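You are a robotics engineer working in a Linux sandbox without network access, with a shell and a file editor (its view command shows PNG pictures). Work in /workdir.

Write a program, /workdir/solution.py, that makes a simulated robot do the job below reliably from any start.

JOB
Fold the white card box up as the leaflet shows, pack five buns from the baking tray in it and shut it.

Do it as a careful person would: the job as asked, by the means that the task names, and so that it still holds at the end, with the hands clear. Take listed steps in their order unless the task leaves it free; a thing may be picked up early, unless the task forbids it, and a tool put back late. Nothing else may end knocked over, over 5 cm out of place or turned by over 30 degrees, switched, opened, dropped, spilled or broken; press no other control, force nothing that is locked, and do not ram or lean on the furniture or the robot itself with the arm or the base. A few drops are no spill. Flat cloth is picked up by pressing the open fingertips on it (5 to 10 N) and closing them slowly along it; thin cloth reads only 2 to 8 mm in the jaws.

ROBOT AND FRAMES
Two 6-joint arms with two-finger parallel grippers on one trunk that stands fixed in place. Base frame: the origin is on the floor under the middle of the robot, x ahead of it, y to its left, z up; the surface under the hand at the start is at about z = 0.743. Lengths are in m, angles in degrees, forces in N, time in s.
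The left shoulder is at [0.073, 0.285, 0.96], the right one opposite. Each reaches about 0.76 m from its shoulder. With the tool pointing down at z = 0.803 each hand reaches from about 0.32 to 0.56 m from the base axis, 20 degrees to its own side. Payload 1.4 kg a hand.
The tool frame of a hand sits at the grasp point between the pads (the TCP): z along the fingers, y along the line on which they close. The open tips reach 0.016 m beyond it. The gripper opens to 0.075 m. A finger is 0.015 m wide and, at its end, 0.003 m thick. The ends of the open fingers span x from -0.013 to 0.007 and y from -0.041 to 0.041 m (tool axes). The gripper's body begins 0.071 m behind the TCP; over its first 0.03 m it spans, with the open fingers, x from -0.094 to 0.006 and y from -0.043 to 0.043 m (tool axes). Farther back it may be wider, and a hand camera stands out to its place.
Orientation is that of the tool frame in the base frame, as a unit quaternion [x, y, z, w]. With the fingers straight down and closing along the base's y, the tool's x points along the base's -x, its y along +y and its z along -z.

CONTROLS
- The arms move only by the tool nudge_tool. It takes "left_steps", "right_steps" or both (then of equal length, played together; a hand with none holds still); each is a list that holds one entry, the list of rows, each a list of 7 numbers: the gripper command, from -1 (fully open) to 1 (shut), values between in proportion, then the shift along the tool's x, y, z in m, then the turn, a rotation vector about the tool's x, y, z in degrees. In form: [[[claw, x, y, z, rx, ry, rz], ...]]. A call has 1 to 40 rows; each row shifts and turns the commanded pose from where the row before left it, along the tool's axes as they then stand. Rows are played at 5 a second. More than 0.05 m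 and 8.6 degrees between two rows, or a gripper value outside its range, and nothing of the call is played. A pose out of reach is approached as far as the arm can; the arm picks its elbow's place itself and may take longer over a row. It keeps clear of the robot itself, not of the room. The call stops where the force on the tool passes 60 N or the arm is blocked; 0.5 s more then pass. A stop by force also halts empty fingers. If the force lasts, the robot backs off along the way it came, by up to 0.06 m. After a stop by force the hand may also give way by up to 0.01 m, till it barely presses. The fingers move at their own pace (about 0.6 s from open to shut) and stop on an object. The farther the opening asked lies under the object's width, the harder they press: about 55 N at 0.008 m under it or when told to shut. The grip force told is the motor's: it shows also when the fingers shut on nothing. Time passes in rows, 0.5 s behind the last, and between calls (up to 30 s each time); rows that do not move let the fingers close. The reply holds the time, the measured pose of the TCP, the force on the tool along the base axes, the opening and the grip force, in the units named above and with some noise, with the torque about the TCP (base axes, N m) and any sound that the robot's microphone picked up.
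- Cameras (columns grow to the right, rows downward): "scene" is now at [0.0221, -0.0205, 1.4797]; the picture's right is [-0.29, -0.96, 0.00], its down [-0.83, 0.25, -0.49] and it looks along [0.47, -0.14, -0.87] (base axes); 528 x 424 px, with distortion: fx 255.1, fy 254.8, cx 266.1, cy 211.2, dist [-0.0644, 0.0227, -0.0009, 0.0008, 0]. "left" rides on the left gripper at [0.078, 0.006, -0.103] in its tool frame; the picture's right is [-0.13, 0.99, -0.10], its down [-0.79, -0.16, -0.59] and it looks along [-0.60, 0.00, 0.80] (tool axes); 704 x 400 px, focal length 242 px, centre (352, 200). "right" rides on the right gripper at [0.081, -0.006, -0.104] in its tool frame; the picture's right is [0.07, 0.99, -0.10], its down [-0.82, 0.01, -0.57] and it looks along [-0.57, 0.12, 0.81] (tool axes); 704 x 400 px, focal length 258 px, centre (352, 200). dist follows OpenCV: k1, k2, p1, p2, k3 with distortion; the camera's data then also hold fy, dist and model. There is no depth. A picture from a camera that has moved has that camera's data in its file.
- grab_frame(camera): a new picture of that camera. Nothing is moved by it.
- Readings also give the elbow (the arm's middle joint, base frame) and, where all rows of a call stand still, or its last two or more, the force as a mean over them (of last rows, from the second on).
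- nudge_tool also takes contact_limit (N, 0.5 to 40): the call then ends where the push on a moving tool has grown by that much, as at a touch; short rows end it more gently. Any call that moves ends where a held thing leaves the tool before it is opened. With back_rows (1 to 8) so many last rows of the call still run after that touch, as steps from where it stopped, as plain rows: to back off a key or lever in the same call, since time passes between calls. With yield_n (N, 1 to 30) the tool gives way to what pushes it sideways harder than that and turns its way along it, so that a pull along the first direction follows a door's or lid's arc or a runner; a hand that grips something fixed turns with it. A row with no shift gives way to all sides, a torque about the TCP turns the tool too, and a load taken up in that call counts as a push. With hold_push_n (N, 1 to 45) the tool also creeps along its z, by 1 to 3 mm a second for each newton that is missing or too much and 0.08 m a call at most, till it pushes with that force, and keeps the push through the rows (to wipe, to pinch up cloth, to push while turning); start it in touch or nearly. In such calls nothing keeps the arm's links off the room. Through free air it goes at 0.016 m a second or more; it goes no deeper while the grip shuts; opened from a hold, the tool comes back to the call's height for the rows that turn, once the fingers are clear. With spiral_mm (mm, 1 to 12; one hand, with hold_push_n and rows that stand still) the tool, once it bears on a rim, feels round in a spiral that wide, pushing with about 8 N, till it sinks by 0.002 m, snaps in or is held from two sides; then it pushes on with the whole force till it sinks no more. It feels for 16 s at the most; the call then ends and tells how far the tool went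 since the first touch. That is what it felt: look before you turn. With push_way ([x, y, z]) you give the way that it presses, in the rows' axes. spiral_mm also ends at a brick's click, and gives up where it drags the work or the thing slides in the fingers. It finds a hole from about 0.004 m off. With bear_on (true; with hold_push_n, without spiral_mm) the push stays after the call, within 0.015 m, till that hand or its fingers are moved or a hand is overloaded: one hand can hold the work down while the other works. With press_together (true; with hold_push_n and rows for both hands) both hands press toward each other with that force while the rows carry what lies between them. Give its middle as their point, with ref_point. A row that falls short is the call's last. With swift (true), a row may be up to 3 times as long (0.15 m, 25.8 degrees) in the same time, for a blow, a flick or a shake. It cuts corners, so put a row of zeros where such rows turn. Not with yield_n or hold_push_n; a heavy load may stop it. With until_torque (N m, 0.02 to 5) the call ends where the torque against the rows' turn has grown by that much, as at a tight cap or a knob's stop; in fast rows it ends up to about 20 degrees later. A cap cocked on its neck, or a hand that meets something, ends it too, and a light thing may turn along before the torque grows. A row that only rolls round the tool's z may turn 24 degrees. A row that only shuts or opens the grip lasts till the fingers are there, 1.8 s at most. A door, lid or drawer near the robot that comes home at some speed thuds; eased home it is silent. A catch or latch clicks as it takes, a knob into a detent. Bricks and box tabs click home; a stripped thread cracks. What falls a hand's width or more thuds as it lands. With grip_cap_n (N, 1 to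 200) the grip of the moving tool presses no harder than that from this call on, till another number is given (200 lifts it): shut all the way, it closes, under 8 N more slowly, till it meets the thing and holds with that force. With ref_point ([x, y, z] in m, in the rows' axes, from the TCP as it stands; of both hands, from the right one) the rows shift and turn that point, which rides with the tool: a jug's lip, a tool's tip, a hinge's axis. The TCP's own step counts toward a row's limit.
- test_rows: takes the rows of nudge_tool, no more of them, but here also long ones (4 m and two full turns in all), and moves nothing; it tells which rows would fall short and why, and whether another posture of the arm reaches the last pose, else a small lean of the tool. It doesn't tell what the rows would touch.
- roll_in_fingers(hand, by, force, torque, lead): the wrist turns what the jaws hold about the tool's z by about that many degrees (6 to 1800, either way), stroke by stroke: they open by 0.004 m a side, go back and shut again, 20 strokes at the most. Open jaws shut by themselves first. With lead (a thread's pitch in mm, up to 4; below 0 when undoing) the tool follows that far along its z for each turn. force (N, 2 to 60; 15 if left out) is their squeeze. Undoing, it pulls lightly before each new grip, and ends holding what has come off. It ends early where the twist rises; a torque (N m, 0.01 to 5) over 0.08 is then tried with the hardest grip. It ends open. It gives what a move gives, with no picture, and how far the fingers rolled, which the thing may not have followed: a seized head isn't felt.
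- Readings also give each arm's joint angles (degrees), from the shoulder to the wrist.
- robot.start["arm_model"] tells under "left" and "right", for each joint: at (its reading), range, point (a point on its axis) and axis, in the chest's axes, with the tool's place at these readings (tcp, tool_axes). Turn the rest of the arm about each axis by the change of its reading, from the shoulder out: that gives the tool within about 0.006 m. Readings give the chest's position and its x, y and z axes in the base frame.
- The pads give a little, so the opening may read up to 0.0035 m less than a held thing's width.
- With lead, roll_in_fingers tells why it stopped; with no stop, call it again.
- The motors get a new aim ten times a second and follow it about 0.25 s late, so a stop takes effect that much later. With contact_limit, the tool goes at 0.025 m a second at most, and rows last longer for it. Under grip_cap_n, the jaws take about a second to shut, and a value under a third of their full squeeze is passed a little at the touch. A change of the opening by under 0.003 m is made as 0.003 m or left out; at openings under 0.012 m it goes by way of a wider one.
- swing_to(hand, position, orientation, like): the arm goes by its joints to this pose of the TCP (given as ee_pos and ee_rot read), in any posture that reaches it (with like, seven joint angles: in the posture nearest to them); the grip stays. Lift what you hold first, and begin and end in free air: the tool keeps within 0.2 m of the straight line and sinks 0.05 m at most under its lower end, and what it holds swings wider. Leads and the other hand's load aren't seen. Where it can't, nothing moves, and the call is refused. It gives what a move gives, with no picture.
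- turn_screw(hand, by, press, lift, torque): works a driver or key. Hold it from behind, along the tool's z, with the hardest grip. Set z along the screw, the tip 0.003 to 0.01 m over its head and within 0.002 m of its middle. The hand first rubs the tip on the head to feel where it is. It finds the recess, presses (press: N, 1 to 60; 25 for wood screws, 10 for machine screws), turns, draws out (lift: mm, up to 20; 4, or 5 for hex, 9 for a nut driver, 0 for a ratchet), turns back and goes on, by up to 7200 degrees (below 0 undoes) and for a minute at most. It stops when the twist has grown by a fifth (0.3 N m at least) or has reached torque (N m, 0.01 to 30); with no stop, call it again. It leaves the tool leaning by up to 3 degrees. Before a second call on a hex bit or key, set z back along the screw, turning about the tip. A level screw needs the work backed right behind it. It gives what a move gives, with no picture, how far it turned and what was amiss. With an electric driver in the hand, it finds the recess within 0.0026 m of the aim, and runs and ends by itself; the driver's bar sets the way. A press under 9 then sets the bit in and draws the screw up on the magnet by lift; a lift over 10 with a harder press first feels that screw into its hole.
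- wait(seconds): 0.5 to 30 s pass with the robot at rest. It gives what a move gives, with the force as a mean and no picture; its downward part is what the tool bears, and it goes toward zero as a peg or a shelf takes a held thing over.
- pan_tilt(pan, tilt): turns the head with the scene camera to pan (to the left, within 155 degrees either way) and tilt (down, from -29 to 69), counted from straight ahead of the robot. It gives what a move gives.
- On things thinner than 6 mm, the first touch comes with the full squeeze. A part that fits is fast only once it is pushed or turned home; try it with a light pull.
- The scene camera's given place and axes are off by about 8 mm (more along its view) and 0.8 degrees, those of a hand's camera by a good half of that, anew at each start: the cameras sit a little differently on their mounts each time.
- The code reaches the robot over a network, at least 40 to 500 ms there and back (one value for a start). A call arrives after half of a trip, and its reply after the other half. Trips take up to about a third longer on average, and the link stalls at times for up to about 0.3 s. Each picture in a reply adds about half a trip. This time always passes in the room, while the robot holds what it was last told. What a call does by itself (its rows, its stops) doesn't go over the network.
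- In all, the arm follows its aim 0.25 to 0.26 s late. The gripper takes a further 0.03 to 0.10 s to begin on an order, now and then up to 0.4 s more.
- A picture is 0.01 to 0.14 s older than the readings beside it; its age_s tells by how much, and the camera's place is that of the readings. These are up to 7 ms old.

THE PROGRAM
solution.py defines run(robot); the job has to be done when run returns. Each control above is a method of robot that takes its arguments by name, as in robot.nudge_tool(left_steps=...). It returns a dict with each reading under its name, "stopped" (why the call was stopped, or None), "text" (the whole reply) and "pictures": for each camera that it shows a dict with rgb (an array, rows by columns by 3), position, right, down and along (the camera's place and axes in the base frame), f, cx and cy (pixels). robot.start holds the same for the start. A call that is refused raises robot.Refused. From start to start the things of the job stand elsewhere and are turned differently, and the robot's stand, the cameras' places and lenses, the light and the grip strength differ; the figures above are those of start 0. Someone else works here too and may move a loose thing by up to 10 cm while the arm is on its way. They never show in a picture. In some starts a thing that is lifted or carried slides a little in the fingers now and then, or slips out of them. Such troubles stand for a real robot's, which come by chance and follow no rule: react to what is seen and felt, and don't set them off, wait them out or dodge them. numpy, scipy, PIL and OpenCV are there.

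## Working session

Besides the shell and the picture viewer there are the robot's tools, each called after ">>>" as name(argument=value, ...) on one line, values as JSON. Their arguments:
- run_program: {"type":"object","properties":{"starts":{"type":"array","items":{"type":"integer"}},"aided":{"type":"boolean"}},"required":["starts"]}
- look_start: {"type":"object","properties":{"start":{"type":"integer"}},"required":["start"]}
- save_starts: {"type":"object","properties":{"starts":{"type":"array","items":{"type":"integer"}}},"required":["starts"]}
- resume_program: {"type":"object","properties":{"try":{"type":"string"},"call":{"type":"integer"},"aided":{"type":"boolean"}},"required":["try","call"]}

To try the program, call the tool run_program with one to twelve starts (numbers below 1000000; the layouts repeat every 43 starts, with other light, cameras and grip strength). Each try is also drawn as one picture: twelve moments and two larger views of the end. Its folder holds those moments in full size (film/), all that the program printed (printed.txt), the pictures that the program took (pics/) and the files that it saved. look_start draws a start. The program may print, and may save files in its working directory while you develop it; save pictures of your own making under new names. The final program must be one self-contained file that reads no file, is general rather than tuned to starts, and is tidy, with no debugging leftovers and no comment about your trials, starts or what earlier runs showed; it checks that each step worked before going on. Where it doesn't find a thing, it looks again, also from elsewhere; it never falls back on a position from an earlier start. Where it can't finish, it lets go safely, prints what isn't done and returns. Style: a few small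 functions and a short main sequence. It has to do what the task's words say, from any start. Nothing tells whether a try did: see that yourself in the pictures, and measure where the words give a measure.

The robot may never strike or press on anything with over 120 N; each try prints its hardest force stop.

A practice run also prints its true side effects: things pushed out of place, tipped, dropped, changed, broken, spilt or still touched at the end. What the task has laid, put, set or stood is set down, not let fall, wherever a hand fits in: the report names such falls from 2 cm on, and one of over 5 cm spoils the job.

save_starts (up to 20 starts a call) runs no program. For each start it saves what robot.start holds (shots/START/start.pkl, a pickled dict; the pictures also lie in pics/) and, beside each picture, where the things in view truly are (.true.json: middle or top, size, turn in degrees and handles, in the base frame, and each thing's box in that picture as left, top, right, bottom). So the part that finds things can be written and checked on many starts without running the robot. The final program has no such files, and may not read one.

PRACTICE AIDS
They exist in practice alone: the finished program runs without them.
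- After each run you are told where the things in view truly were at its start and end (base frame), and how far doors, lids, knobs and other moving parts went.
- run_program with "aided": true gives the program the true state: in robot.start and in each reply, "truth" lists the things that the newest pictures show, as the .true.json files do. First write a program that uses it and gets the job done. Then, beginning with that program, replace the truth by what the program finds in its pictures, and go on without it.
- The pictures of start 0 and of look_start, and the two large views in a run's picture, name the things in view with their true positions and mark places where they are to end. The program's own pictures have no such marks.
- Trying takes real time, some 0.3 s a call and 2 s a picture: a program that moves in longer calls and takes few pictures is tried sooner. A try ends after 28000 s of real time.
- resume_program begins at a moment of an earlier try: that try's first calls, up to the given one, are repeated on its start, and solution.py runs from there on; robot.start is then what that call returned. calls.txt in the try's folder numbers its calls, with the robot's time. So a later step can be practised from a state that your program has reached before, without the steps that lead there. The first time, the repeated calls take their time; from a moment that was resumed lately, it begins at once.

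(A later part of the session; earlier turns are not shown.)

```bash
cd /workdir && wc -l core.py see.py fold.py buns.py job.py dev.py && cat core.py
```

```text
  282 core.py
  402 see.py
  207 fold.py
  104 buns.py
  175 job.py
  179 dev.py
 1349 total
import itertools
import math
import re
from contextlib import suppress

import cv2
import numpy as np
from numpy.linalg import inv, norm
from scipy.ndimage import binary_opening, distance_transform_edt, label
from scipy.optimize import least_squares
from scipy.spatial.transform import Rotation

# ---------------------------------------------------------------- frames (4 x 4, mm, degrees)

X, Y, Z = 0, 1, 2


def sin(angle):
    return math.sin(math.radians(angle))


def cos(angle):
    return math.cos(math.radians(angle))


def shift(x=0.0, y=0.0, z=0.0):
    frame = np.eye(4)
    frame[:3, 3] = x, y, z
    return frame


def turn(axis, angle):
    frame = np.eye(4)
    i, j = (axis + 1) % 3, (axis + 2) % 3
    c, s = cos(angle), sin(angle)
    frame[i, i], frame[i, j], frame[j, i], frame[j, j] = c, -s, s, c
    return frame


def twist(frame):
    """A frame as six numbers: its shift and its rotation vector."""
    return np.r_[frame[:3, 3], Rotation.from_matrix(frame[:3, :3]).as_rotvec(degrees=True)]


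def untwist(six):
    frame = shift(*six[:3])
    frame[:3, :3] = Rotation.from_rotvec(six[3:6], degrees=True).as_matrix()
    return frame


def raised_to(level, frame):
    return shift(z=max(0, level - frame[Z, 3])) @ frame


def carry(frame, points):
    return np.asarray(points, float) @ frame[:3, :3].T + frame[:3, 3]


# ---------------------------------------------------------------- the box

def mirrored(half):
    return half + [(-x, y) for x, y in half[::-1]]


def flipped(outline):
    return [(-x, y) for x, y in outline[::-1]]


FRONT_EAR = [(47.3, 0), (47.3, 38.5), (36.5, 59.2), (2.5, 59.2), (2.5, 0)]
BACK_EAR = [(47.3, 0), (47.3, 36.5), (36.5, 56.2), (2.5, 56.2), (2.5, 0)]
WING = [(175.3, 0), (159.3, 40.7), (51, 40.7), (23.3, 26.5), (9, 13), (5.4, 0)]
SIDE = mirrored([(93.2, 0), (93.2, 49.5)])

# Panel: parent, place of its crease on the parent (x, y, heading), outline.
# A panel's x runs along its crease, its y away from the crease, its z out of its inner face.
PANELS = {
    "base": (None, (0, 0, 0), mirrored([(91.5, -96.5), (91.5, 96.5)])),
    "left side": ("base", (-91.5, 0, 90), SIDE),
    "right side": ("base", (91.5, 0, -90), SIDE),
    "left front ear": ("left side", (-93.2, 0, 90), FRONT_EAR),
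    "right front ear": ("right side", (93.2, 0, -90), flipped(FRONT_EAR)),
    "left back ear": ("left side", (93.2, 0, -90), flipped(BACK_EAR)),
    "right back ear": ("right side", (-93.2, 0, 90), BACK_EAR),
    "front wall": ("base", (0, -96.5, 180), mirrored([(93, 0), (93, 49)])),
    "wall top": ("front wall", (0, 49, 0), mirrored([(88, 0), (88, 6.7)])),
    "inner wall": ("wall top", (0, 6.7, 0), mirrored([(88, 0), (86, 45.7), (69, 45.7), (67, 48.7), (35, 48.7), (33, 45.7)])),
    "back wall": ("base", (0, 96.5, 0), mirrored([(91, 0), (91, 49.8)])),
    "lid": ("back wall", (0, 49.8, 0), mirrored([(87, 0), (87, 182.3)])),
    "left lid wing": ("lid", (-87, 0, 90), WING),
    "right lid wing": ("lid", (87, 0, -90), flipped(WING)),
    "lid flap": ("lid", (0, 182.3, 0), mirrored([(81, 0), (70, 40.4)])),
}


class Box:
    """Where the box is (the middle of its base) and how far each crease is folded."""

    def __init__(self, pose):
        self.pose = pose
        self.angles = dict.fromkeys(PANELS, 0.0)

    def crease(self, name):
        parent, (x, y, heading), _ = PANELS[name]
        return (self.panel(parent) if parent else self.pose) @ shift(x, y) @ turn(Z, heading)

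    def panel(self, name):
        return self.crease(name) @ turn(X, self.angles[name])

    def corners(self, name):
        return carry(self.panel(name), np.pad(PANELS[name][2], ((0, 0), (0, 1))))

    def level(self, height):
        return self.pose[Z, 3] + height

    def is_at(self, pose, within):
        off = twist(inv(self.pose) @ pose)
        return norm(off[:2]) < within and abs(off[5]) < within / 3


def carried_by(name):
    return [name] + [other for child in PANELS if PANELS[child][0] == name for other in carried_by(child)]


def depth(name):
    return max(y for _, y in PANELS[name][2])


# ---------------------------------------------------------------- the arms

OPEN = 75
TOOL = shift(z=16) @ turn(Y, 180)  # the TCP in a hand's frame, which lies between the tips, z up the fingers
STIFFNESS = np.radians([80e3, 80e3, 80e3, 10e3, 10e3, 10e3]) * np.pi / 180
FRICTION = np.array([0.13, 0.25, 0.25, 0.2, 0.2, 0.2])  # degrees by which each joint trails its aim
UPPER_ARM, FOREARM, ELBOW_CRANK = 264.0, 252.3, 13.8
HAND = [(0, 45, 0), (0, -45, 0), (0, 62, 95), (0, -62, 95), (-100, 0, 120), (95, 0, 95)]


class Failed(Exception):
    pass


class Arm:
    def __init__(self, robot, side):
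        model = robot.start["arm_model"][side]
        self.robot, self.side, self.reply = robot, side, robot.start
        self.foot = shift(*1000 * np.add(model["point"][0], robot.start["chest position"])[:2], 1000 * robot.start["chest position"][2])
        self.limits = np.delete(model["range"], 2, axis=0)
        self.offsets = self.usual = self.lag = np.zeros(6)
        self.bracket = self.drift = np.eye(4)
        self.sent, self.width, self.clicked = self.reading(), self.opening(), False
        self.forget()

    def forget(self):
        self.queue, self.aim, self.load = [], self.pose(), np.zeros((3, 4))

    def fail(self, why):
        self.forget()
        raise Failed(f"the {self.side} arm {why}")

    def opening(self):
        return 1000 * self.reply[self.side + "_gripper_width"]

    def reading(self):
        tcp = shift(*np.multiply(1000, self.reply[self.side + "_ee_pos"]))
        tcp[:3, :3] = Rotation.from_quat(self.reply[self.side + "_ee_rot"]).as_matrix()
        return self.drift @ tcp @ inv(TOOL)

    def pose(self):
        return self.forward(self.joints(self.reading()) + self.offsets)

    def correct(self, play):
        self.offsets = self.usual + play
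        self.aim, self.sent = self.pose(), self.forward(self.joints(self.reading()) + self.lag)

    def rebase(self, move):
        self.foot, self.drift, self.sent, self.aim = move @ self.foot, move @ self.drift, move @ self.sent, move @ self.aim

    def forward(self, q):
        elbow = self.foot @ turn(Z, -q[0]) @ shift(20) @ turn(Y, q[1]) @ shift(z=UPPER_ARM)
        wrist = elbow @ turn(Y, q[2] - ELBOW_CRANK) @ shift(z=FOREARM) @ turn(Y, q[3] + ELBOW_CRANK - 180)
        return wrist @ shift(z=-74) @ turn(X, q[4] - 90) @ turn(Z, q[5]) @ shift(-44, 0, -182.7)

    def joints(self, pose):
        wrist = inv(self.foot) @ pose @ shift(44, 0, 182.7)
        swing = -math.degrees(math.atan2(wrist[Y, 3], wrist[X, 3]))
        wrist = turn(Z, swing) @ wrist
        pitch = math.atan2(wrist[X, Z], wrist[Z, Z])
        out, up = wrist[X, 3] + 74 * math.sin(pitch) - 20, wrist[Z, 3] + 74 * math.cos(pitch)
        bend = math.acos(np.clip((out ** 2 + up ** 2 - UPPER_ARM ** 2 - FOREARM ** 2) / (2 * UPPER_ARM * FOREARM), -1, 1))
        rise = math.atan2(out, up) - math.atan2(FOREARM * math.sin(bend), UPPER_ARM + FOREARM * math.cos(bend))
        q = np.degrees([rise, bend, pitch - rise - bend, -math.asin(wrist[Y, Z]), math.atan2(wrist[Y, X], wrist[Y, Y])])
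        return np.r_[swing, q + [0, ELBOW_CRANK, 180 - ELBOW_CRANK, 90, 0]]

    def levers(self, q):
        """How a degree of each joint changes the hand's frame."""
        return np.array([self.forward(q + nudge) - self.forward(q - nudge) for nudge in np.eye(6) / 2])[:, :3]

    def needed_push(self, most):
        """The force that would bring the hand to its aim against what now holds it back."""
        levers = self.levers(self.joints(self.aim))[..., 3]
        push = self.load[:, 3] + np.linalg.solve(levers.T / STIFFNESS @ levers + np.eye(3), (self.aim - self.pose())[:3, 3])
        return push / max(1, norm(push) / most)

    def ease(self, poses):
        """Degrees by which the joints stay clear of their ends, and of a stretched elbow, over these poses."""
        q = np.array([self.joints(pose) - self.offsets for pose in poses])
        return min((q - self.limits[:, 0]).min(), (self.limits[:, 1] - q).min(), (q[:, 2].min() - 35) / 2)

    def handiest(self, poses, ways, plenty=8):
        """The first of these turns of the hand in which it takes all the poses with ease."""
        return max(ways, key=lambda way: min(plenty, self.ease([pose @ way for pose in poses]), *(4 + self.room(pose @ way) / 4 for pose in poses)))

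    def room(self, pose):
        """How far the hand keeps from the robot's body, in mm."""
        parts = carry(inv(self.drift) @ pose, HAND)
        return np.maximum(parts[:, X] - 170, parts[:, Z] - 890).min()

    def command(self, q, load):
        """Where to aim the soft joints so that they overcome their friction and exert a load.
        Where that aim would lie in the robot's body, the push is slanted a little outward."""
        levers = self.levers(q)
        for slant in np.linspace(0, 0.2, 11):
            beyond = np.tensordot(levers, load - np.outer([slant, 0, 0], load[Z])) / STIFFNESS
            pose = self.forward(q - self.offsets + self.lag + beyond / max(1, abs(beyond).max() / 24, norm(beyond @ levers[..., 3]) / 170))
            if self.room(pose) > 0:
                break
        return pose

    def to(self, pose=None, width=None, push=(0, 0, 0), at=(0, 0, 0), step=30, rows=1):
        """Queue a straight move, at whose end the hand exerts the force `push` at its point `at`."""
        start, before = self.aim, self.load
        self.aim, self.load = start if pose is None else pose, np.outer(push, [*at, 1])
        self.width = self.width if width is None else width
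        way = twist(inv(start) @ self.aim)
        rows = math.ceil(max(rows, norm(way[:3]) / step, norm(way[3:]) / 8, norm(push - before[:, 3]) / 7))
        q = self.joints(start)
        for part in np.arange(1, rows + 1) / rows:
            goal = start @ untwist(way * part)
            if self.ease([goal]) < -3:
                self.fail("can't reach its work")
            self.lag, q = np.clip(self.lag + self.joints(goal) - q, -FRICTION, FRICTION), self.joints(goal)
            self.queue.append((self.command(q, before + part * (self.load - before)), self.width))
        return self

    def over(self, pose, level):
        """A pose raised to the height `level`, and leaned about the tips as far as the arm needs it."""
        heading, raised = turn(Z, -self.joints(pose)[0]), raised_to(level, pose)
        axis = pose[:3, :3].T @ heading[:3, Y]
        return raised @ self.handiest([raised], [untwist([0, 0, 0, *-lean * axis]) for lean in range(0, 45, 4)], 3)

    def travel(self, pose, level, width=OPEN):
        """Queue a move to a pose by way of the height `level`."""
        if self.aim[Z, 3] < level:
            self.to(self.over(self.aim, level))
        here, there = self.joints(self.aim), self.joints(self.over(pose, level))
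        for q in np.linspace(here, there, 2 + int(max(norm(there - here) / 8, norm((pose - self.aim)[:2, 3]) / 45)))[1:]:
            self.to(raised_to(level, self.forward(q)), width, step=48)
        return self.to(pose)

    def go(self, grip=200):
        """Play what is queued, squeezing with at most `grip` N."""
        while self.queue:
            rows, sent = [], self.sent
            while len(rows) < min(40, len(self.queue)):
                pose, width = self.queue[len(rows)]
                way = twist(inv(sent @ TOOL) @ pose @ TOOL)
                parts = math.ceil(max(1, norm(way[:3]) / 49, norm(way[3:]) / 8.5))
                sent = sent @ TOOL @ untwist(way / parts) @ inv(TOOL)
                if parts > 1:
                    self.queue.insert(len(rows), (sent, width))
                rows.append(np.r_[np.clip(1 - 2 * width / OPEN, -1, 1), way[:3] / parts / 1000, way[3:] / parts].tolist())
            if self.side + " hand would fall short" in self.robot.test_rows(**{self.side + "_steps": [rows]}):
                self.fail("has no room for its work")
            self.reply, self.sent = self.robot.nudge_tool(**{self.side + "_steps": [rows]}, grip_cap_n=grip), sent
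            self.clicked |= "click" in self.reply["text"]
            if self.reply["stopped"]:
                self.other.reply = self.reply
                self.sent, self.other.sent = self.reading(), self.other.reading()
                if "left the tool" not in self.reply["stopped"]:
                    self.fail("was stopped on its way")
                rows = rows[:int(re.search(r"row (\d+)", self.reply["stopped"])[1])]
            del self.queue[:len(rows)]
```

```bash
cd /workdir && cat see.py
```

```text
# ---------------------------------------------------------------- seeing

FINGER = [(x, y, z) for z, xs, ys in ((-3, (-9, 8), (35, 43)), (35, (-9, 36), (35, 56)), (90, (-14, 80), (35, 76))) for x in xs for y in ys]
GRIPPER = [FINGER, np.multiply(FINGER, [1, -1, 1]), [(x, y, z) for x in (-14, 95) for y in (-76, 76) for z in (80, 125)]]
TABLE = 742
PLAY = (0.15, 0.2, 0.25, 0.4, 0.5, 0.3)  # degrees by which the joints' offsets change from pose to pose
SLACK = np.array([0.5, 0.4, 0.6, 3, 3, 3])  # and how large they may be
SLOTS = [[(x, -92.4), (x + 35.5, -92.4), (x + 35.5, -88.3), (x, -88.3)] for x in (-68.5, 33)]


def unit(vectors):
    return vectors / (norm(vectors, axis=-1, keepdims=True) + 1e-9)


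def pick(image, pixels):
    return cv2.remap(image, np.float32(pixels), None, cv2.INTER_LINEAR)


def marks_on(name):
    """Points on a panel's edges as rows of x, y, the edge's direction, and whether it is a crease."""
    hinges = [(x, y, -sin(heading), cos(heading)) for parent, (x, y, heading), _ in PANELS.values() if parent == name]
    rows = []
    for loop in [PANELS[name][2]] + ([slot[::-1] for slot in SLOTS] if name == "base" else []):
        for a, b in zip(np.array(loop, float), np.roll(loop, -1, axis=0)):
            way = (b - a) / norm(b - a)
            for point in a + np.arange(3, norm(b - a) - 2, 4)[:, None] * way:
                if all(abs((point[0] - x) * dx + (point[1] - y) * dy) > 0.01 for x, y, dx, dy in hinges):
                    rows.append([*point, *way, name != "base" and point[1] == 0])
    return np.array(rows)


MARKS = {name: marks_on(name) for name in PANELS}


def edges_of(box, eye, names=PANELS):
    """The marks on the faces that look at the eye: places, directions (card on the left), and crease flags."""
    parts = []
    for name in names:
        frame, marks = box.panel(name), MARKS[name]
        face = np.sign(frame[:3, Z] @ (eye - frame[:3, 3]))
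        parts.append(np.c_[frame[:3, 3] + marks[:, :2] @ frame[:3, :2].T + 1.5 * face * frame[:3, Z],
                           face * marks[:, 2:4] @ frame[:3, :2].T, marks[:, 4] * (1 if abs(box.angles[name]) < 12 and name not in ("wall top", "inner wall") else 2)])
    parts = np.concatenate(parts)
    return parts[:, :3], parts[:, 3:6], parts[:, 6]


def first_hit(box, eye, points):
    """How far behind (+) or before (-) each point its line of sight first meets the box, in mm."""
    nearest = np.full(len(points), np.inf)
    for name, (_, _, outline) in PANELS.items():
        to_panel = inv(box.panel(name))
        start, rays = carry(to_panel, eye), (points - eye) @ to_panel[:3, :3].T
        part = (1.5 * np.sign(start[Z]) - start[Z]) / (rays[:, Z] + 1e-9)
        hull = cv2.convexHull(np.float32(outline))[:, 0]
        normals = (np.roll(hull, -1, axis=0) - hull) @ [[0, -1], [1, 0]]
        within = ((start + part[:, None] * rays)[:, :2] @ normals.T < (hull * normals).sum(1)).all(1) & (part > 0)
        nearest[within] = np.minimum(nearest, part)[within]
    return (nearest - 1) * norm(points - eye, axis=1)


class View:
    def __init__(self, picture, arm=None):
        self.arm, self.rgb, self.play = arm, np.asarray(picture["rgb"]), np.zeros(6)
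        self.soft = cv2.GaussianBlur(np.float32(self.rgb), (0, 0), 0.9) + 15
        self.hazy = cv2.GaussianBlur(self.soft.mean(2), (0, 0), 1.4)
        self.lens = np.array([[picture["f"], 0, picture["cx"] - 0.5], [0, picture.get("fy", picture["f"]), picture["cy"] - 0.5], [0, 0, 1]])
        self.dist = np.array(picture.get("dist", [0] * 5), float)
        self.mount = shift(*np.multiply(1000, picture["position"]))
        self.mount[:3, :3] = Rotation.from_matrix(np.transpose([picture[axis] for axis in ("right", "down", "along")])).as_matrix()
        self.clear = np.ones(self.rgb.shape[:2], np.float32)
        if arm:
            self.mount, self.q = arm.bracket @ inv(arm.reading()) @ arm.drift @ self.mount, arm.joints(arm.reading())
            for part in GRIPPER:
                self.hide(self.pixels(part, self.mount))
            other = carry(arm.other.pose(), np.concatenate([[(0, 0, 0), (45, -40, 220), (45, 40, 220)], GRIPPER[2]]))
            if carry(inv(self.camera()), other)[:, Z].min() > -40:
                self.hide(self.pixels(other))

    def hide(self, pixels):
        cv2.fillConvexPoly(self.clear, cv2.convexHull(np.int32(pixels)), 0)

    def camera(self):
        return self.arm.forward(self.q + self.arm.usual + self.play) @ self.mount if self.arm else self.mount

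    def pixels(self, points, camera=None):
        seen = carry(inv(self.camera() if camera is None else camera), points)
        x, y = np.clip(seen[:, :2] / np.maximum(seen[:, 2:], 1), -4, 4).T
        (k1, k2, p1, p2, k3), r2 = self.dist, x * x + y * y
        gain = 1 + r2 * (k1 + r2 * (k2 + r2 * k3)) + 2 * p1 * y + 2 * p2 * x
        return np.c_[x * gain + p2 * r2, y * gain + p1 * r2, np.ones(len(x))] @ self.lens[:2].T

    def on_level(self, pixels, z):
        camera = self.camera()
        flat = cv2.undistortPoints(np.float64(pixels).reshape(-1, 1, 2), self.lens, self.dist)[:, 0]
        rays = np.c_[flat, np.ones(len(flat))] @ camera[:3, :3].T
        return camera[:3, 3] + rays * (z - camera[Z, 3]) / rays[:, 2:]

    def marks(self, box, names=PANELS, camera=None):
        """Each mark's pixel, outward direction, kind (0 edge on card, 1 crease, 2 none, 3 outline), and whether it is in sight."""
        camera = self.camera() if camera is None else camera
        eye = camera[:3, 3]
        points, ways, kinds = edges_of(box, eye, names)
        pixels = self.pixels(points, camera)
        across = unit((self.pixels(points + ways, camera) - pixels) @ [[0, 1], [-1, 0]])
        kinds[(kinds == 0) & np.isinf(first_hit(box, eye, points + 6 * unit(np.cross(ways, eye - points))))] = 3
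        return pixels, across, np.int32(kinds), (first_hit(box, eye, points) > -4) & (kinds != 2) & (pick(self.clear, pixels[None])[0] > 0.99)

    def cardness(self, box):
        """How near each pixel comes to the colour that the box has in this picture."""
        spots = np.concatenate([carry(box.panel(name), np.pad(0.6 * marks[:, :2] + 0.4 * marks[:, :2].mean(0), ((0, 0), (0, 1)))) for name, marks in MARKS.items()])
        spots = self.pixels(spots)[None]
        colours = np.r_[pick(self.soft, spots)[pick(self.clear, spots) > 0.99], [[200, 200, 200]]]
        shade = np.log(self.soft / np.float32(np.median(colours[colours.min(1) >= np.median(colours.min(1))], axis=0)))
        dimming = shade.mean(2)
        return np.exp(-16 * ((shade - dimming[..., None]) ** 2).sum(2)) * np.clip(5 * (dimming + 1.1), 0, 1)

    def profiles(self, box, steps, names=PANELS):
        """Across each mark in sight, how much the picture looks like that edge at each step (pixels)."""
        pixels, across, kinds, in_sight = self.marks(box, names)
        sample = lambda image, off: pick(image, pixels[:, None] + across[:, None] * (steps + off)[:, None])
        grooved, outermost = kinds[:, None] == 1, kinds[:, None] == 3
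        strength = np.where(grooved, sample(self.hazy, 5) + sample(self.hazy, -5) - 2 * sample(self.hazy, 0), norm(sample(self.soft, 1) - sample(self.soft, -1), axis=-1))
        peaks = (strength > np.roll(strength, 1, axis=1)) & (strength >= np.roll(strength, -1, axis=1)) & (abs(steps) < steps[-1])
        peaks &= in_sight[:, None] & (sample(self.clear, -4) * sample(self.clear, 4) > 0.99)
        likely = np.where(grooved, sample(self.card, 0), sample(self.card, -3) * (1 - 0.7 * outermost * sample(self.card, 3)))
        return pixels, across, in_sight, peaks * likely * strength / (sample(self.hazy, 0) + 1)


def slopes_of(view, box, place, state, names):
    """How each mark's pixel moves with each number of the state."""
    eye, moves = view.camera()[:3, 3], []
    for nudge in np.eye(len(state) + 1)[:, :-1]:
        place(state + 0.01 * nudge)
        moves.append(view.pixels(edges_of(box, eye, names)[0]))
    return 100 * (np.array(moves[:-1]) - moves[-1])


def fit_roughly(view, box, place, state, names):
    """Search widely for the state that has card inside the box's outline and none outside."""
    dice, spread = np.random.default_rng(0), 2.0
    for blur in (14, 10, 7, 5, 4, 3):
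        place(state)
        pixels, across, kinds, in_sight = view.marks(box, names)
        used = np.flatnonzero(in_sight & (kinds == 3))[::2]
        if len(used) < 10:
            break
        tries = spread * dice.normal(size=(3000, len(state))) * dice.random((3000, 1)) ** 0.5
        spots = pixels[used] + np.tensordot(tries, slopes_of(view, box, place, state, names)[:, used], 1)
        card, reach = cv2.GaussianBlur(view.card, (0, 0), blur / 1.5), blur * across[used]
        scores = ((pick(card, spots - reach) - pick(card, spots + reach)) * pick(view.clear, spots + reach)).sum(1) - 0.3 * ((state + tries) ** 2).sum(1)
        state, spread = state + tries[scores.argmax()], 0.65 * spread
    return state


def fit(views, box, place, state, names):
    """Refine the state till the box's edges lie on those in the views. Returns the share of them that were found."""
    for slack in (0.5, 0.3, 0.15, 0.05, 0, 0):
        rows, errors, count, steps = [], [], 0, np.linspace(-1, 1, 61) * (4 + 30 * slack)
        for view in views:
            place(state)
            _, across, in_sight, likeness = view.profiles(box, steps, names)
            slopes = (slopes_of(view, box, place, state, names) * across).sum(2).T
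            likeness = likeness * np.exp(-(steps / (2 * slack * norm(slopes, axis=1, keepdims=True) + 3)) ** 4)
            found = likeness.max(1) > 0.07 + 0.15 * slack
            rows.append(slopes[found])
            errors.append(steps[likeness.argmax(1)][found])
            count += in_sight.sum()
        rows, errors, change = np.concatenate(rows), np.concatenate(errors), 0 * state
        for scale in np.geomspace(1 + 15 * slack, 0.7 + 3 * slack, 8):
            weights = 0.25 / (scale ** 2 + (errors - rows @ change) ** 2)
            change = np.linalg.solve(rows.T * weights @ rows + np.eye(len(state)), rows.T * weights @ errors - state)
        state = state + change
    place(state)
    return (abs(errors - rows @ change) < 1.5).sum() / max(count, 60)


def true_up_bracket(arm, views):
    """Shift the hand camera so that the open fingertips lie where it sees them, dark in all the views."""
    tips, view, seen = np.array([[-5.2, -39, 0], [-5.2, 39, 0]]), views[0], []
    brightest = np.max([view.rgb for view in views], axis=(0, 3))
    for tip, behind in zip(view.pixels(tips, view.mount), view.pixels(tips + [3, 0, 10], view.mount)):
        ahead = (tip - behind) / norm(tip - behind)
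        patch = cv2.resize(cv2.getRectSubPix(brightest, (71, 71), tuple(tip)), None, fx=4, fy=4, interpolation=cv2.INTER_CUBIC)
        dark = np.uint8(patch < np.percentile(patch, [8, 55]).mean())
        blobs = cv2.connectedComponents(cv2.morphologyEx(dark, cv2.MORPH_OPEN, cv2.getStructuringElement(cv2.MORPH_ELLIPSE, (15, 15))))[1]
        finger = (np.argwhere(blobs == 1 + np.bincount(blobs[-1], minlength=2)[1:].argmax())[:, ::-1] + 0.5) / 4 - 35.5 + tip
        reach = finger @ ahead
        end = finger[reach > reach.max() - 2].mean(0)
        seen.append(end + ahead * (reach.max() - end @ ahead))
    move = shift(*least_squares(lambda by: (view.pixels(tips, shift(*by) @ view.mount) - seen).ravel(), np.zeros(3)).x)
    arm.bracket = move @ arm.bracket
    for view in views:
        view.mount = move @ view.mount


def glance(arm):
    arm.view = View(arm.robot.grab_frame(camera=arm.side)["pictures"][arm.side], arm)
    return arm.view


def views_from(arm, spots):
    """A view from each of the spots for which the arm has room."""
    for spot in spots:
        with suppress(Failed):
            arm.travel(spot, spot[Z, 3]).to().go()
            yield glance(arm)


def match(views, box, moved, rise=0, slack=(0,) * 6, turned=3, loose=(), names=PANELS):
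    """Fit the box's pose, the angles of the loose creases and the arm's joint offsets to the views.
    `moved`, `rise`, `turned` and `slack` tell how far off the box's place, height and heading and the offsets may be."""
    arm, pose, angles = views[0].arm, box.pose, dict(box.angles)
    usual, plays = arm.usual if arm else 0, np.concatenate([view.play / PLAY for view in views])
    doubt = np.r_[moved, moved, rise, min(moved / 3, turned), slack, PLAY * len(views), [4] * len(loose)]

    def place(state):
        numbers = state * doubt
        box.pose = pose @ shift(*numbers[:3]) @ turn(Z, numbers[3])
        box.angles.update({name: angles[name] + more for name, more in zip(loose, numbers[10 + len(plays):])})
        if arm:
            arm.usual = usual + numbers[4:10]
            for view, play in zip(views, numbers[10:10 + len(plays)].reshape(-1, 6)):
                view.play = play

    state = np.r_[np.zeros(10), plays, np.zeros(len(loose))]
    for view in views:
        view.card = view.cardness(box)
    if moved > 3 and len(views) == 1:
        state = fit_roughly(views[0], box, place, state, names)
    return fit(views, box, place, state, names)


def support(views, box, name, angle, expected):
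    """How well the views, and what is expected, bear out that a crease stands at this angle."""
    box.angles[name], total = angle, -min(2, ((angle - expected) / 20) ** 2)
    cut = np.concatenate([MARKS[part][:, 4] for part in carried_by(name)]) == 0
    for view in views:
        _, _, in_sight, likeness = view.profiles(box, np.linspace(-2.5, 2.5, 11), carried_by(name))
        total += (np.minimum(likeness.max(1), 0.2) - 0.06)[in_sight & cut].sum()
    return total


def locate(view, box, loose=()):
    """Find the box in a view by its steady panels, near where it was or else farther off."""
    before, steady = box.pose, [name for name in PANELS if not any(name in carried_by(other) for other in loose)]
    for moved in (6, 20, 45):
        view.share = match([view], box, moved, names=steady)
        if view.share > 0.5:
            return True
        box.pose, view.play = before, np.zeros(6)
    return False


def read_angles(views, box, loose):
    for name in loose:
        expected = box.angles[name]
        box.angles[name] = max(range(-2, 102, 2), key=lambda angle: support(views, box, name, angle, expected))
    return match(views, box, 2, loose=loose)


def viewpoints(arm, box, loose):
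    """Poses near the hand's own from which it sees the box, and how the loose creases stand; the best first, and well apart."""
    def worth(pose):
        camera = pose @ arm.view.mount
        pixels, across, kinds, in_sight = arm.view.marks(box, camera=camera)
        ways = edges_of(box, camera[:3, 3])[1][in_sight & (kinds == 3), :2]
        worth = math.log(1 + np.linalg.eigvalsh(ways.T @ ways)[0]) - norm((pose - arm.aim)[:3, 3]) / 250
        for name, more in itertools.product(loose, (-16, 16)):
            box.angles[name] += more
            moves = ((arm.view.pixels(edges_of(box, camera[:3, 3])[0], camera) - pixels) * across).sum(1)
            box.angles[name] -= more
            worth += 0.6 * math.log(4 + (np.minimum(moves ** 2, 144) * np.where(kinds == 3, 1, 0.3))[in_sight].sum())
        return worth

    raised = raised_to(box.level(95), arm.aim)
    poses = [shift(x, y) @ raised for x in (-120, -60, 0, 60) for y in (-140, -70, 0, 70, 140)]
    apart = lambda pose: norm((pose - arm.other.aim)[:2, 3])
    poses = [pose for pose in poses if apart(pose) >= min(220, apart(raised))]
    poses = sorted((pose for pose in poses if arm.ease([pose]) > 3 and 240 < pose[X, 3] < max(500, raised[X, 3] + 1)), key=worth)
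    while poses:
        yield poses[-1]
        poses = [pose for pose in poses if abs(pose - poses[-1])[:2, 3].min() > 1]


def look(arm, box, loose=()):
    """Bring the box's pose up to date and, from two places, the angles of the loose creases."""
    views = []
    for view in views_from(arm, viewpoints(arm, box, loose)):
        if locate(view, box, loose):
            views.append(view)
        if len(views) > bool(loose):
            share = read_angles(views, box, loose)
            arm.correct(view.play / 2)
            return share
    raise Failed("the box is not to be seen")


def approach(arm, box, pose, level=80, width=OPEN, grip=200):
    """Go to a pose close to the box, follow if that has moved, and take out what is left of the errors."""
    spot = inv(box.pose) @ pose
    for _ in range(3):
        arm.travel(box.pose @ spot, box.level(level), width).to().go(grip)
        before = box.pose
        if locate(glance(arm), box):
            arm.correct(arm.view.play)
        if box.is_at(before, 12):
            return arm.view.share
    raise Failed("the box does not stay in its place")


def from_above(view, z, pitch=4):
    """The picture laid onto a level, and the place of each of its pixels."""
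    places = np.stack(np.meshgrid(np.arange(0, 900, pitch), np.arange(-640, 880, pitch), [z], indexing="ij"), -1)[:, :, 0]
    pixels = np.float32(view.pixels(places.reshape(-1, 3))).reshape(*places.shape[:2], 2)
    return cv2.remap(view.rgb, pixels, None, cv2.INTER_LINEAR), places


def find_blank(view, box):
    """Search the table for the flat box's outline, white on its inner side."""
    image, places = from_above(view, TABLE)
    white = np.minimum(np.float32(image.min(2)) / (image.max(2) + np.float32(40)), 0.62)
    slopes, guesses = np.gradient(cv2.GaussianBlur(white, (0, 0), 1.2)), []
    slopes /= norm(slopes, axis=0) + 0.01
    for heading in range(-60, 61, 3):
        blank, shape = Box(turn(Z, heading)), np.zeros((201, 201), np.float32)
        for name in PANELS:
            cv2.fillPoly(shape, [np.int32(blank.corners(name)[:, 1::-1] / 4 + 100.5)], 1)
        scores = sum(cv2.filter2D(slope, -1, outline) for slope, outline in zip(slopes, np.gradient(shape)))
        guesses.append((scores.max(), heading, *places[np.unravel_index(scores.argmax(), scores.shape)]))
    _, heading, *place = max(guesses)
    box.pose = shift(*place) @ turn(Z, heading)
    return match([view], box, 3, 3)


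def calibrate(arm, box, spots, turned):
    """Learn the arm's joint offsets, and the box's pose by that arm, from several views."""
    views, arm.usual = [], np.zeros(6)
    for spot in spots:
        arm.travel(arm.over(shift(*box.pose[:3, 3]) @ spot, 0), box.level(110)).to().go()
        views.append(glance(arm))
    true_up_bracket(arm, views)
    for count, view in enumerate(views, 1):
        match([view], box, 20 / count, 8 / count, SLACK / count, turned)
        share = match(views[:count], box, 15, 6, SLACK, turned)
    arm.correct(0)
    return share


class Table:
    """What the head camera tells of the table: how far it reaches and where it is bare."""

    def __init__(self, robot):
        robot.pan_tilt(pan=8, tilt=58)
        self.robot, self.drift = robot, np.eye(4)

    def view(self):
        view = View(self.robot.grab_frame(camera="scene")["pictures"]["scene"])
        view.mount = self.drift @ view.mount
        return view

    def angle(self, box, name):
        view = self.view()
        locate(view, box, [name])
        read_angles([view], box, [name])
        return box.angles[name]

    def chart(self, view, box):
        """Note how deep each place lies in other things, and how far beyond the edge."""
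        image, places = from_above(view, box.level(0))
        self.origin, tint = places[0, 0], np.log(cv2.GaussianBlur(np.float32(image), (0, 0), 1) + 50)
        tint -= 0.85 * tint.mean(2, keepdims=True)
        under = np.zeros(image.shape[:2], np.uint8)
        for name in PANELS:
            cv2.fillPoly(under, [np.int32((box.corners(name) - self.origin)[:, 1::-1] / 4)], 1)
        away = distance_transform_edt(1 - under, 4)
        wood = np.median(tint[(away > 8) & (away < 50) & (places[..., X] > box.pose[X, 3] - 40)], axis=0)
        contrast = norm(np.median(tint[away == 0], axis=0) - wood)
        even = norm(np.concatenate(np.gradient(tint, axis=(0, 1)), 2), axis=2) < 0.12 * contrast
        unlike = norm(tint - wood, axis=2) / contrast
        parts, _ = label(binary_opening(even & (unlike < 0.8), iterations=2))
        bare = np.isin(parts, 1 + np.flatnonzero(np.bincount(parts[(away < 40) & (unlike < 0.3)])[1:] > 150))
        top = cv2.fillConvexPoly(0 * under, cv2.convexHull(np.argwhere(bare)[:, ::-1]), 1)
        things = binary_opening((top > 0) & ~bare & (away > 10), iterations=6)
        self.beyond = np.float32(distance_transform_edt(1 - top, 4))
        self.within = np.float32(np.maximum(0, 16 - distance_transform_edt(~things, 4)) + distance_transform_edt(things, 4))

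    def station(self, box, x, y, heading, swing, footing, reach=700):
        """The pose nearest to this one, turned by `swing` at most, in which the box is clear of other things,
        on the table for `footing` mm to each side, and within `reach` of the right shoulder."""
        whole = carry(inv(box.pose), edges_of(box, box.pose[:3, 3])[0])
        low, feet = whole[whole[:, Z] < 45], [(x, y, 0) for x in (-footing, footing) for y in (-100, 200)]

        def pose(off):
            return shift(x + off[0], y + off[1], box.level(0)) @ turn(Z, heading + off[2])

        def cost(off):
            on = lambda chart, points: pick(chart, (carry(inv(self.drift) @ pose(off), points) - self.origin)[None, :, 1::-1] / 4).max()
            return norm(np.divide(off, (30, 40, 6))) ** 2 + on(self.within, low) + on(self.beyond, feet) + max(0, norm(pose(off)[:2, 3] - (60, -300)) - reach)

        return pose(min(itertools.product(range(-60, 91, 6), range(-80, 81, 8), range(-swing, swing + 1, 3)), key=cost))
```

```bash
cd /workdir && cat fold.py
```

```text
# ---------------------------------------------------------------- folding

def park(arm):
    side = np.sign(arm.foot[Y, 3])
    arm.travel(shift(250, 500 * side, 960) @ turn(Z, 40 * side), TABLE + 135).to().go()
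    arm.correct(0)


def leans(*angles, rolls=(0, 180)):
    """Turns of the hand about its closing line, either way round, that keep the camera high."""
    ways = [turn(Y, angle) @ turn(Z, roll) for angle in angles for roll in rolls]
    return [way for way in ways if way[Z, X] < sin(26)]


def stance(spot, tilt, width):
    """The hand with one tip planted on a spot, tilted about that tip."""
    return spot @ turn(X, tilt) @ shift(0, width / 2)


def lever(arm, box, name, along, way, goal, dip):
    """One stroke: plant a tip inside the crease, catch the panel's edge with the other finger and tilt.
    Returns about how far the panel went."""
    start, flat = box.angles[name], box.angles[name] < 8
    length = depth(name) + 2 * (name == "front wall") * depth("wall top")
    inside = min((67 if flat else 64) - length * cos(max(0, start - 5)), 32 if name == "inner wall" else depth(name) + 5)
    shut = max(2 + inside * sin(goal) / sin(goal - 32), inside * cos(32) + depth(name) * cos(goal - 32))
    bite = [(-dip, 20, 11), (0, 12, 20), (3, 4, 30), (7, 4, 30), (11, 4, 30), (17, 4, 22), (24, 5, 15), (32, 5, 11)]
    bend = [(0, 35, 8), (14, 8, 8), (24, 7, 8), (32, 7, 8)] if start < 30 else [(tilt, 22, 8) for tilt in (0, 14, 24, 32, 32)]

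    def hand(tilt, width):
        return stance(box.crease(name) @ shift(along, -inside, 1.5), tilt, width) @ way

    def move(tilt, width, claw, press=44 if flat else 33, inward=0.12, rows=3):
        push = box.crease(name)[:3, :3] @ [0, -inward * press, -press]
        return arm.to(hand(tilt, width), claw, push, (0, -way[Y, Y] * width / 2, 0), rows=rows)

    tilt = -dip * flat
    approach(arm, box, shift(z=25) @ hand(tilt, OPEN))
    arm.to(shift(z=10) @ hand(tilt, OPEN)).to(hand(tilt, OPEN), step=4)
    move(tilt, OPEN, OPEN, inward=0).go()
    for tilt, closing, grip in bite if flat else bend:
        move(tilt, min(67, arm.opening()), max(shut, arm.opening() - closing)).go(grip)
    width = arm.opening()
    move(tilt, width, arm.width, rows=8)
    for part in (0.25, 0.5, 0.75, 1):
        opened = width + (OPEN - width) * min(1, 1.5 * part)
        move(tilt * (1 - 0.8 * part), opened, opened, 22, 0, 1)
    arm.to().to(shift(z=15) @ arm.aim).to().go(grip)
    return 42 if flat else 32 + math.degrees(math.acos(np.clip((width - inside * cos(32)) / length, -0.35, 1)))


def crease(arm, box, name, along, goal, enough):
    """Lever a panel up toward `goal` degrees, stroke by stroke, till it springs back no further than `enough`."""
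    dips, station = itertools.cycle((3.5, 2, 5)), box.pose
    for stroke in range(10):
        if box.angles[name] > enough - 2 * max(0, stroke - 3):
            return
        if not box.is_at(station, 35):
            slide(arm, box, station)
        spot = box.crease(name) @ shift(along, -25, 1.5)
        poses = [stance(spot, -5, OPEN), stance(spot, 0, OPEN) @ shift(z=80), stance(spot, 32, OPEN), stance(spot, 32, 20)]
        way = arm.handiest(poses, [way @ turn(Y, -5) @ shift(-15) for way in leans(0, 10, -10, 20, -20)], 4)
        box.angles[name] = 0.57 * lever(arm, box, name, along, way, goal, next(dips))
        look(arm, box, [name])
    raise Failed(f"the {name} would not fold")


def draw(arm, box, goal):
    """Feel down for the flat box and draw it to the goal under the fingertips."""
    arm.travel(shift(z=-65) @ arm.over(shift(*carry(box.pose, [0, 50, 80])), 0), box.level(80), 0).go(30)
    for _ in range(4):
        arm.to(shift(z=arm.pose()[Z, 3] - arm.aim[Z, 3] - 5) @ arm.aim, push=(0, 0, -10), step=4).go(30)
    way = (goal - box.pose)[:2, 3]
    arm.to(arm.over(shift(*way) @ arm.aim, 0), push=(*5 * unit(way), -12), step=10).to(shift(z=20) @ arm.aim).go(30)


def slide(arm, box, goal):
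    """Take the box by a raised side and slide it to the goal."""
    holds = [inv(box.pose) @ box.panel(name) @ shift(along, 32) @ turn(X, -90) @ turn(X, (90 - box.angles[name]) / 2) @ way
             for way in leans(0, 15, -15) for along in (0, 45, -45) for name in ("left side", "right side") if box.angles[name] > 55]
    if box.is_at(goal, 15) or not holds:
        return
    hold = arm.handiest([box.pose, goal, shift(z=50) @ box.pose, shift(z=50) @ goal], holds)
    arm.travel(box.pose @ hold, box.level(80), 30).to(width=0, rows=4).go(30)
    start, way = box.pose, twist(inv(box.pose) @ goal)
    for part in np.linspace(0, 1, 5):
        arm.to(start @ untwist(way * part) @ shift(z=1) @ hold, step=15)
    arm.to().to(width=30, rows=3).to(arm.aim @ shift(z=45)).to(width=OPEN, rows=2).go(30)
    box.pose = goal
    look(arm, box)
    if not box.is_at(goal, 30):
        raise Failed("the box did not come along")


def pin(arm, box, spots, press=15):
    """Hold the box down with both tips, at the first of these spots that comes easily."""
    spot = box.pose @ arm.handiest([box.pose, shift(z=70) @ box.pose], spots)
    arm.travel(shift(z=14) @ spot, box.level(70), 0).to(spot, step=4).to(push=(0, 0, -press)).go(30)


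def fold_ear(arm, box, name, peak, enough=68):
    """Take an ear by its faces and roll it in about its crease, well past square."""
    side, up = PANELS[name][0], np.sign(PANELS[name][2][1][0])

    def hold(angle, stand=85):
        posed = Box(box.pose)
        posed.angles.update({side: stand, name: angle})
        spot = carry(posed.panel(name), [33 * up, 40, 0])
        posed.angles[side] = np.interp(angle, (10, 50), (90 if "right" in side else 85, 85))
        return shift(*spot - posed.panel(name)[:3, 3]) @ posed.panel(name) @ turn(Y, 90 * up)

    def farthest(way):
        return next((angle - 5 for angle in range(int(start), peak, 5) if arm.ease([hold(angle) @ way]) < 2), peak)

    for _ in range(5):
        if box.angles[name] > enough:
            return
        start, stand = box.angles[name], box.angles[side]
        way = max(turn(Z, 90), turn(Z, -90), key=farthest)
        end = farthest(way)
        arm.travel(shift(*box.pose[:3, Y] * 150 * ("front" in name) + (0, 0, 60)) @ hold(start, stand) @ way, box.level(90), 34)
        arm.travel(hold(start, stand) @ way, box.level(75), 34).to(width=0, rows=5).go(40)
        for angle in [*np.linspace(start, end, 20), *[end] * 18, *np.linspace(end, 0.6 * end, 8)]:
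            arm.to(hold(angle) @ way)
        arm.to(hold(angle, stand + 3) @ way).to(width=25, rows=3).to(shift(z=40) @ arm.aim).go(40)
        box.angles[name] = angle
        look(arm, box, [name])
    raise Failed(f"the {name} would not fold")


def roll_front(arm, box):
    """Raise the front wall with the outer finger, turn the inner wall down over the ears with the other,
    and press its tabs home with the body of the hand."""
    def hand(y, z, tilt, width, lean=22):
        return stance(box.pose @ shift(55, y - 96.5, z), tilt, width) @ turn(Y, -lean) @ turn(Z, 180)

    sweep = [(-57 * cos(a) + 20 * cos(max(a, 55)) - 2, 57 * sin(a) - 20 * sin(max(a, 55)), max(35, a - 40), OPEN) for a in np.linspace(box.angles["front wall"] - 3, 86, 6)]
    sweep += [(3, 37, 46, OPEN), (3, 37, 46, OPEN), (-3, 38, 46, 58), (-4, 38, 42, 45), (-5, 38, 26, 39), (-5, 42, 8, 34)]
    approach(arm, box, hand(*sweep[0]) @ shift(0, 10, 55), 110)
    arm.to(hand(*sweep[0]) @ shift(0, 8)).go()
    for step in sweep:
        arm.to(hand(*step), step[3], arm.needed_push(20), rows=3).go(40)
    for z, width, press in (42, 32, 6), (40, 32, 12), (35, 32, 18), (30, 32, 24), (25, 32, 28), (20, 28, 24):
        arm.to(hand(-5, z, 0, width), width, (0, 2, -press), rows=4).go(40)
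    for width, press in [(22, 20), (15, 24), (0, 14), (13, 23)] + [(0, 14), (13, 27), (10, 42), (0, 42)] * 24:
        if not arm.clicked:
            arm.to(hand(-2, 12, 0, max(width - 3, 10), 27), width, (0, 0, -press), (94, 0, 87), rows=5).go(30)
    arm.to().to(width=36, rows=3).to(shift(z=60) @ arm.aim).go(8)


def lid_at(box, angle):
    """The lid's frame when the back wall and the lid are folded by `angle` together."""
    return box.crease("back wall") @ turn(X, min(angle, 90)) @ shift(0, depth("back wall")) @ turn(X, max(0, angle - 90))


def raise_back(arm, box, peak=94):
    """Lift the lid by its flap, so that the back wall's crease gives."""
    def hold(angle):
        return lid_at(box, angle) @ shift(0, depth("lid")) @ turn(X, box.angles["lid flap"] - angle / 10) @ shift(0, 20) @ turn(X, -90)

    way = arm.handiest([shift(z=40) @ hold(0) @ shift(z=35), hold(0), hold(peak)], [shift(along) @ turn(Y, -lean) for along in (0, -40) for lean in (15, 25, 35, 45)], 4)
    arm.travel(hold(0) @ shift(z=35) @ way, box.level(80), 26).to(hold(0) @ way, step=10).to(width=0, rows=5).go(30)
    for angle in [*np.linspace(0, peak, 9)[1:], peak, peak, *np.linspace(peak, 52, 4)]:
        arm.to(hold(angle) @ way, push=arm.needed_push(6), rows=3).go(30)
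    arm.to().to(width=26, rows=3).to(hold(angle) @ shift(z=40) @ way).to(width=OPEN, rows=2).go(30)
    box.angles["back wall"] = 32


def behind_lid(box, angle):
    """The open hand with one tip on the lid's back; the other comes to lie behind the back wall."""
    spot = carry(inv(box.pose) @ lid_at(box, angle), [0, np.interp(angle, (25, 70, 85, 95, 110, 140), (175, 162, 162, 95, 95, 68)), np.interp(angle, (25, 70), (-17, -2))])
    return stance(box.pose @ shift(*spot), np.interp(angle, (25, 85, 135, 162, 180), (-20, -42, -42, -30, -20)), OPEN + 6) @ turn(Y, -25)


def swing_lid(arm, box, start, end, most=8, step=7):
    for angle in np.linspace(start, end, 2 + int(abs(end - start) / step))[1:]:
        arm.to(behind_lid(box, angle), OPEN, arm.needed_push(most), (0, -OPEN / 2, 0), rows=2).go()


def before_box(box, y, z, tilt=22):
    """The shut hand at the front wall, the back of its rear finger about upright."""
    return box.pose @ shift(0, y, z) @ turn(X, tilt) @ turn(Y, -10)


def shut(arm, helper, box):
    """The arm pushes the lid over while the helper backs the box. Then the helper bends the flap down
    by its edge and gives way, as the arm presses the lid home."""
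    helper.travel(before_box(box, -110, 38, 45), box.level(90), 0).to(before_box(box, -98, 38, 45)).go(30)
    arm.travel(behind_lid(box, 22) @ shift(0, 25), box.level(200)).go(30)
    swing_lid(arm, box, 22, 158)
    helper.to(before_box(box, -135, 55)).to(before_box(box, -132, 88)).go(30)
    for y, z in (-115, 86), (-109, 78), (-103, 73), (-94, 68), (-86, 66), (-79, 66), (-73, 66), (-73, 64):
        helper.to(before_box(box, y, z), push=helper.needed_push(5), rows=2).go(30)
    swing_lid(arm, box, 158, 174, 14, 4)
    helper.to(before_box(box, -95, 62), step=3).to(before_box(box, -135, 75)).go(30)
    swing_lid(arm, box, 174, 184, 20, 4)


def stays_down(box, pressed, free):
    """How well the print on the lid lies in the later view where it lay in the first, or a few degrees higher."""
    def print_at(view, angle):
        spots = carry(lid_at(box, angle), [(x, y, 0) for x in range(-81, 82, 3) for y in range(95, 180, 3)])
        return np.log(pick(view.soft, view.pixels(spots)[None])[0]) @ [1, -1, 0]

    return max(np.corrcoef(print_at(pressed, 180), print_at(free, angle))[0, 1] for angle in range(176, 181))
```

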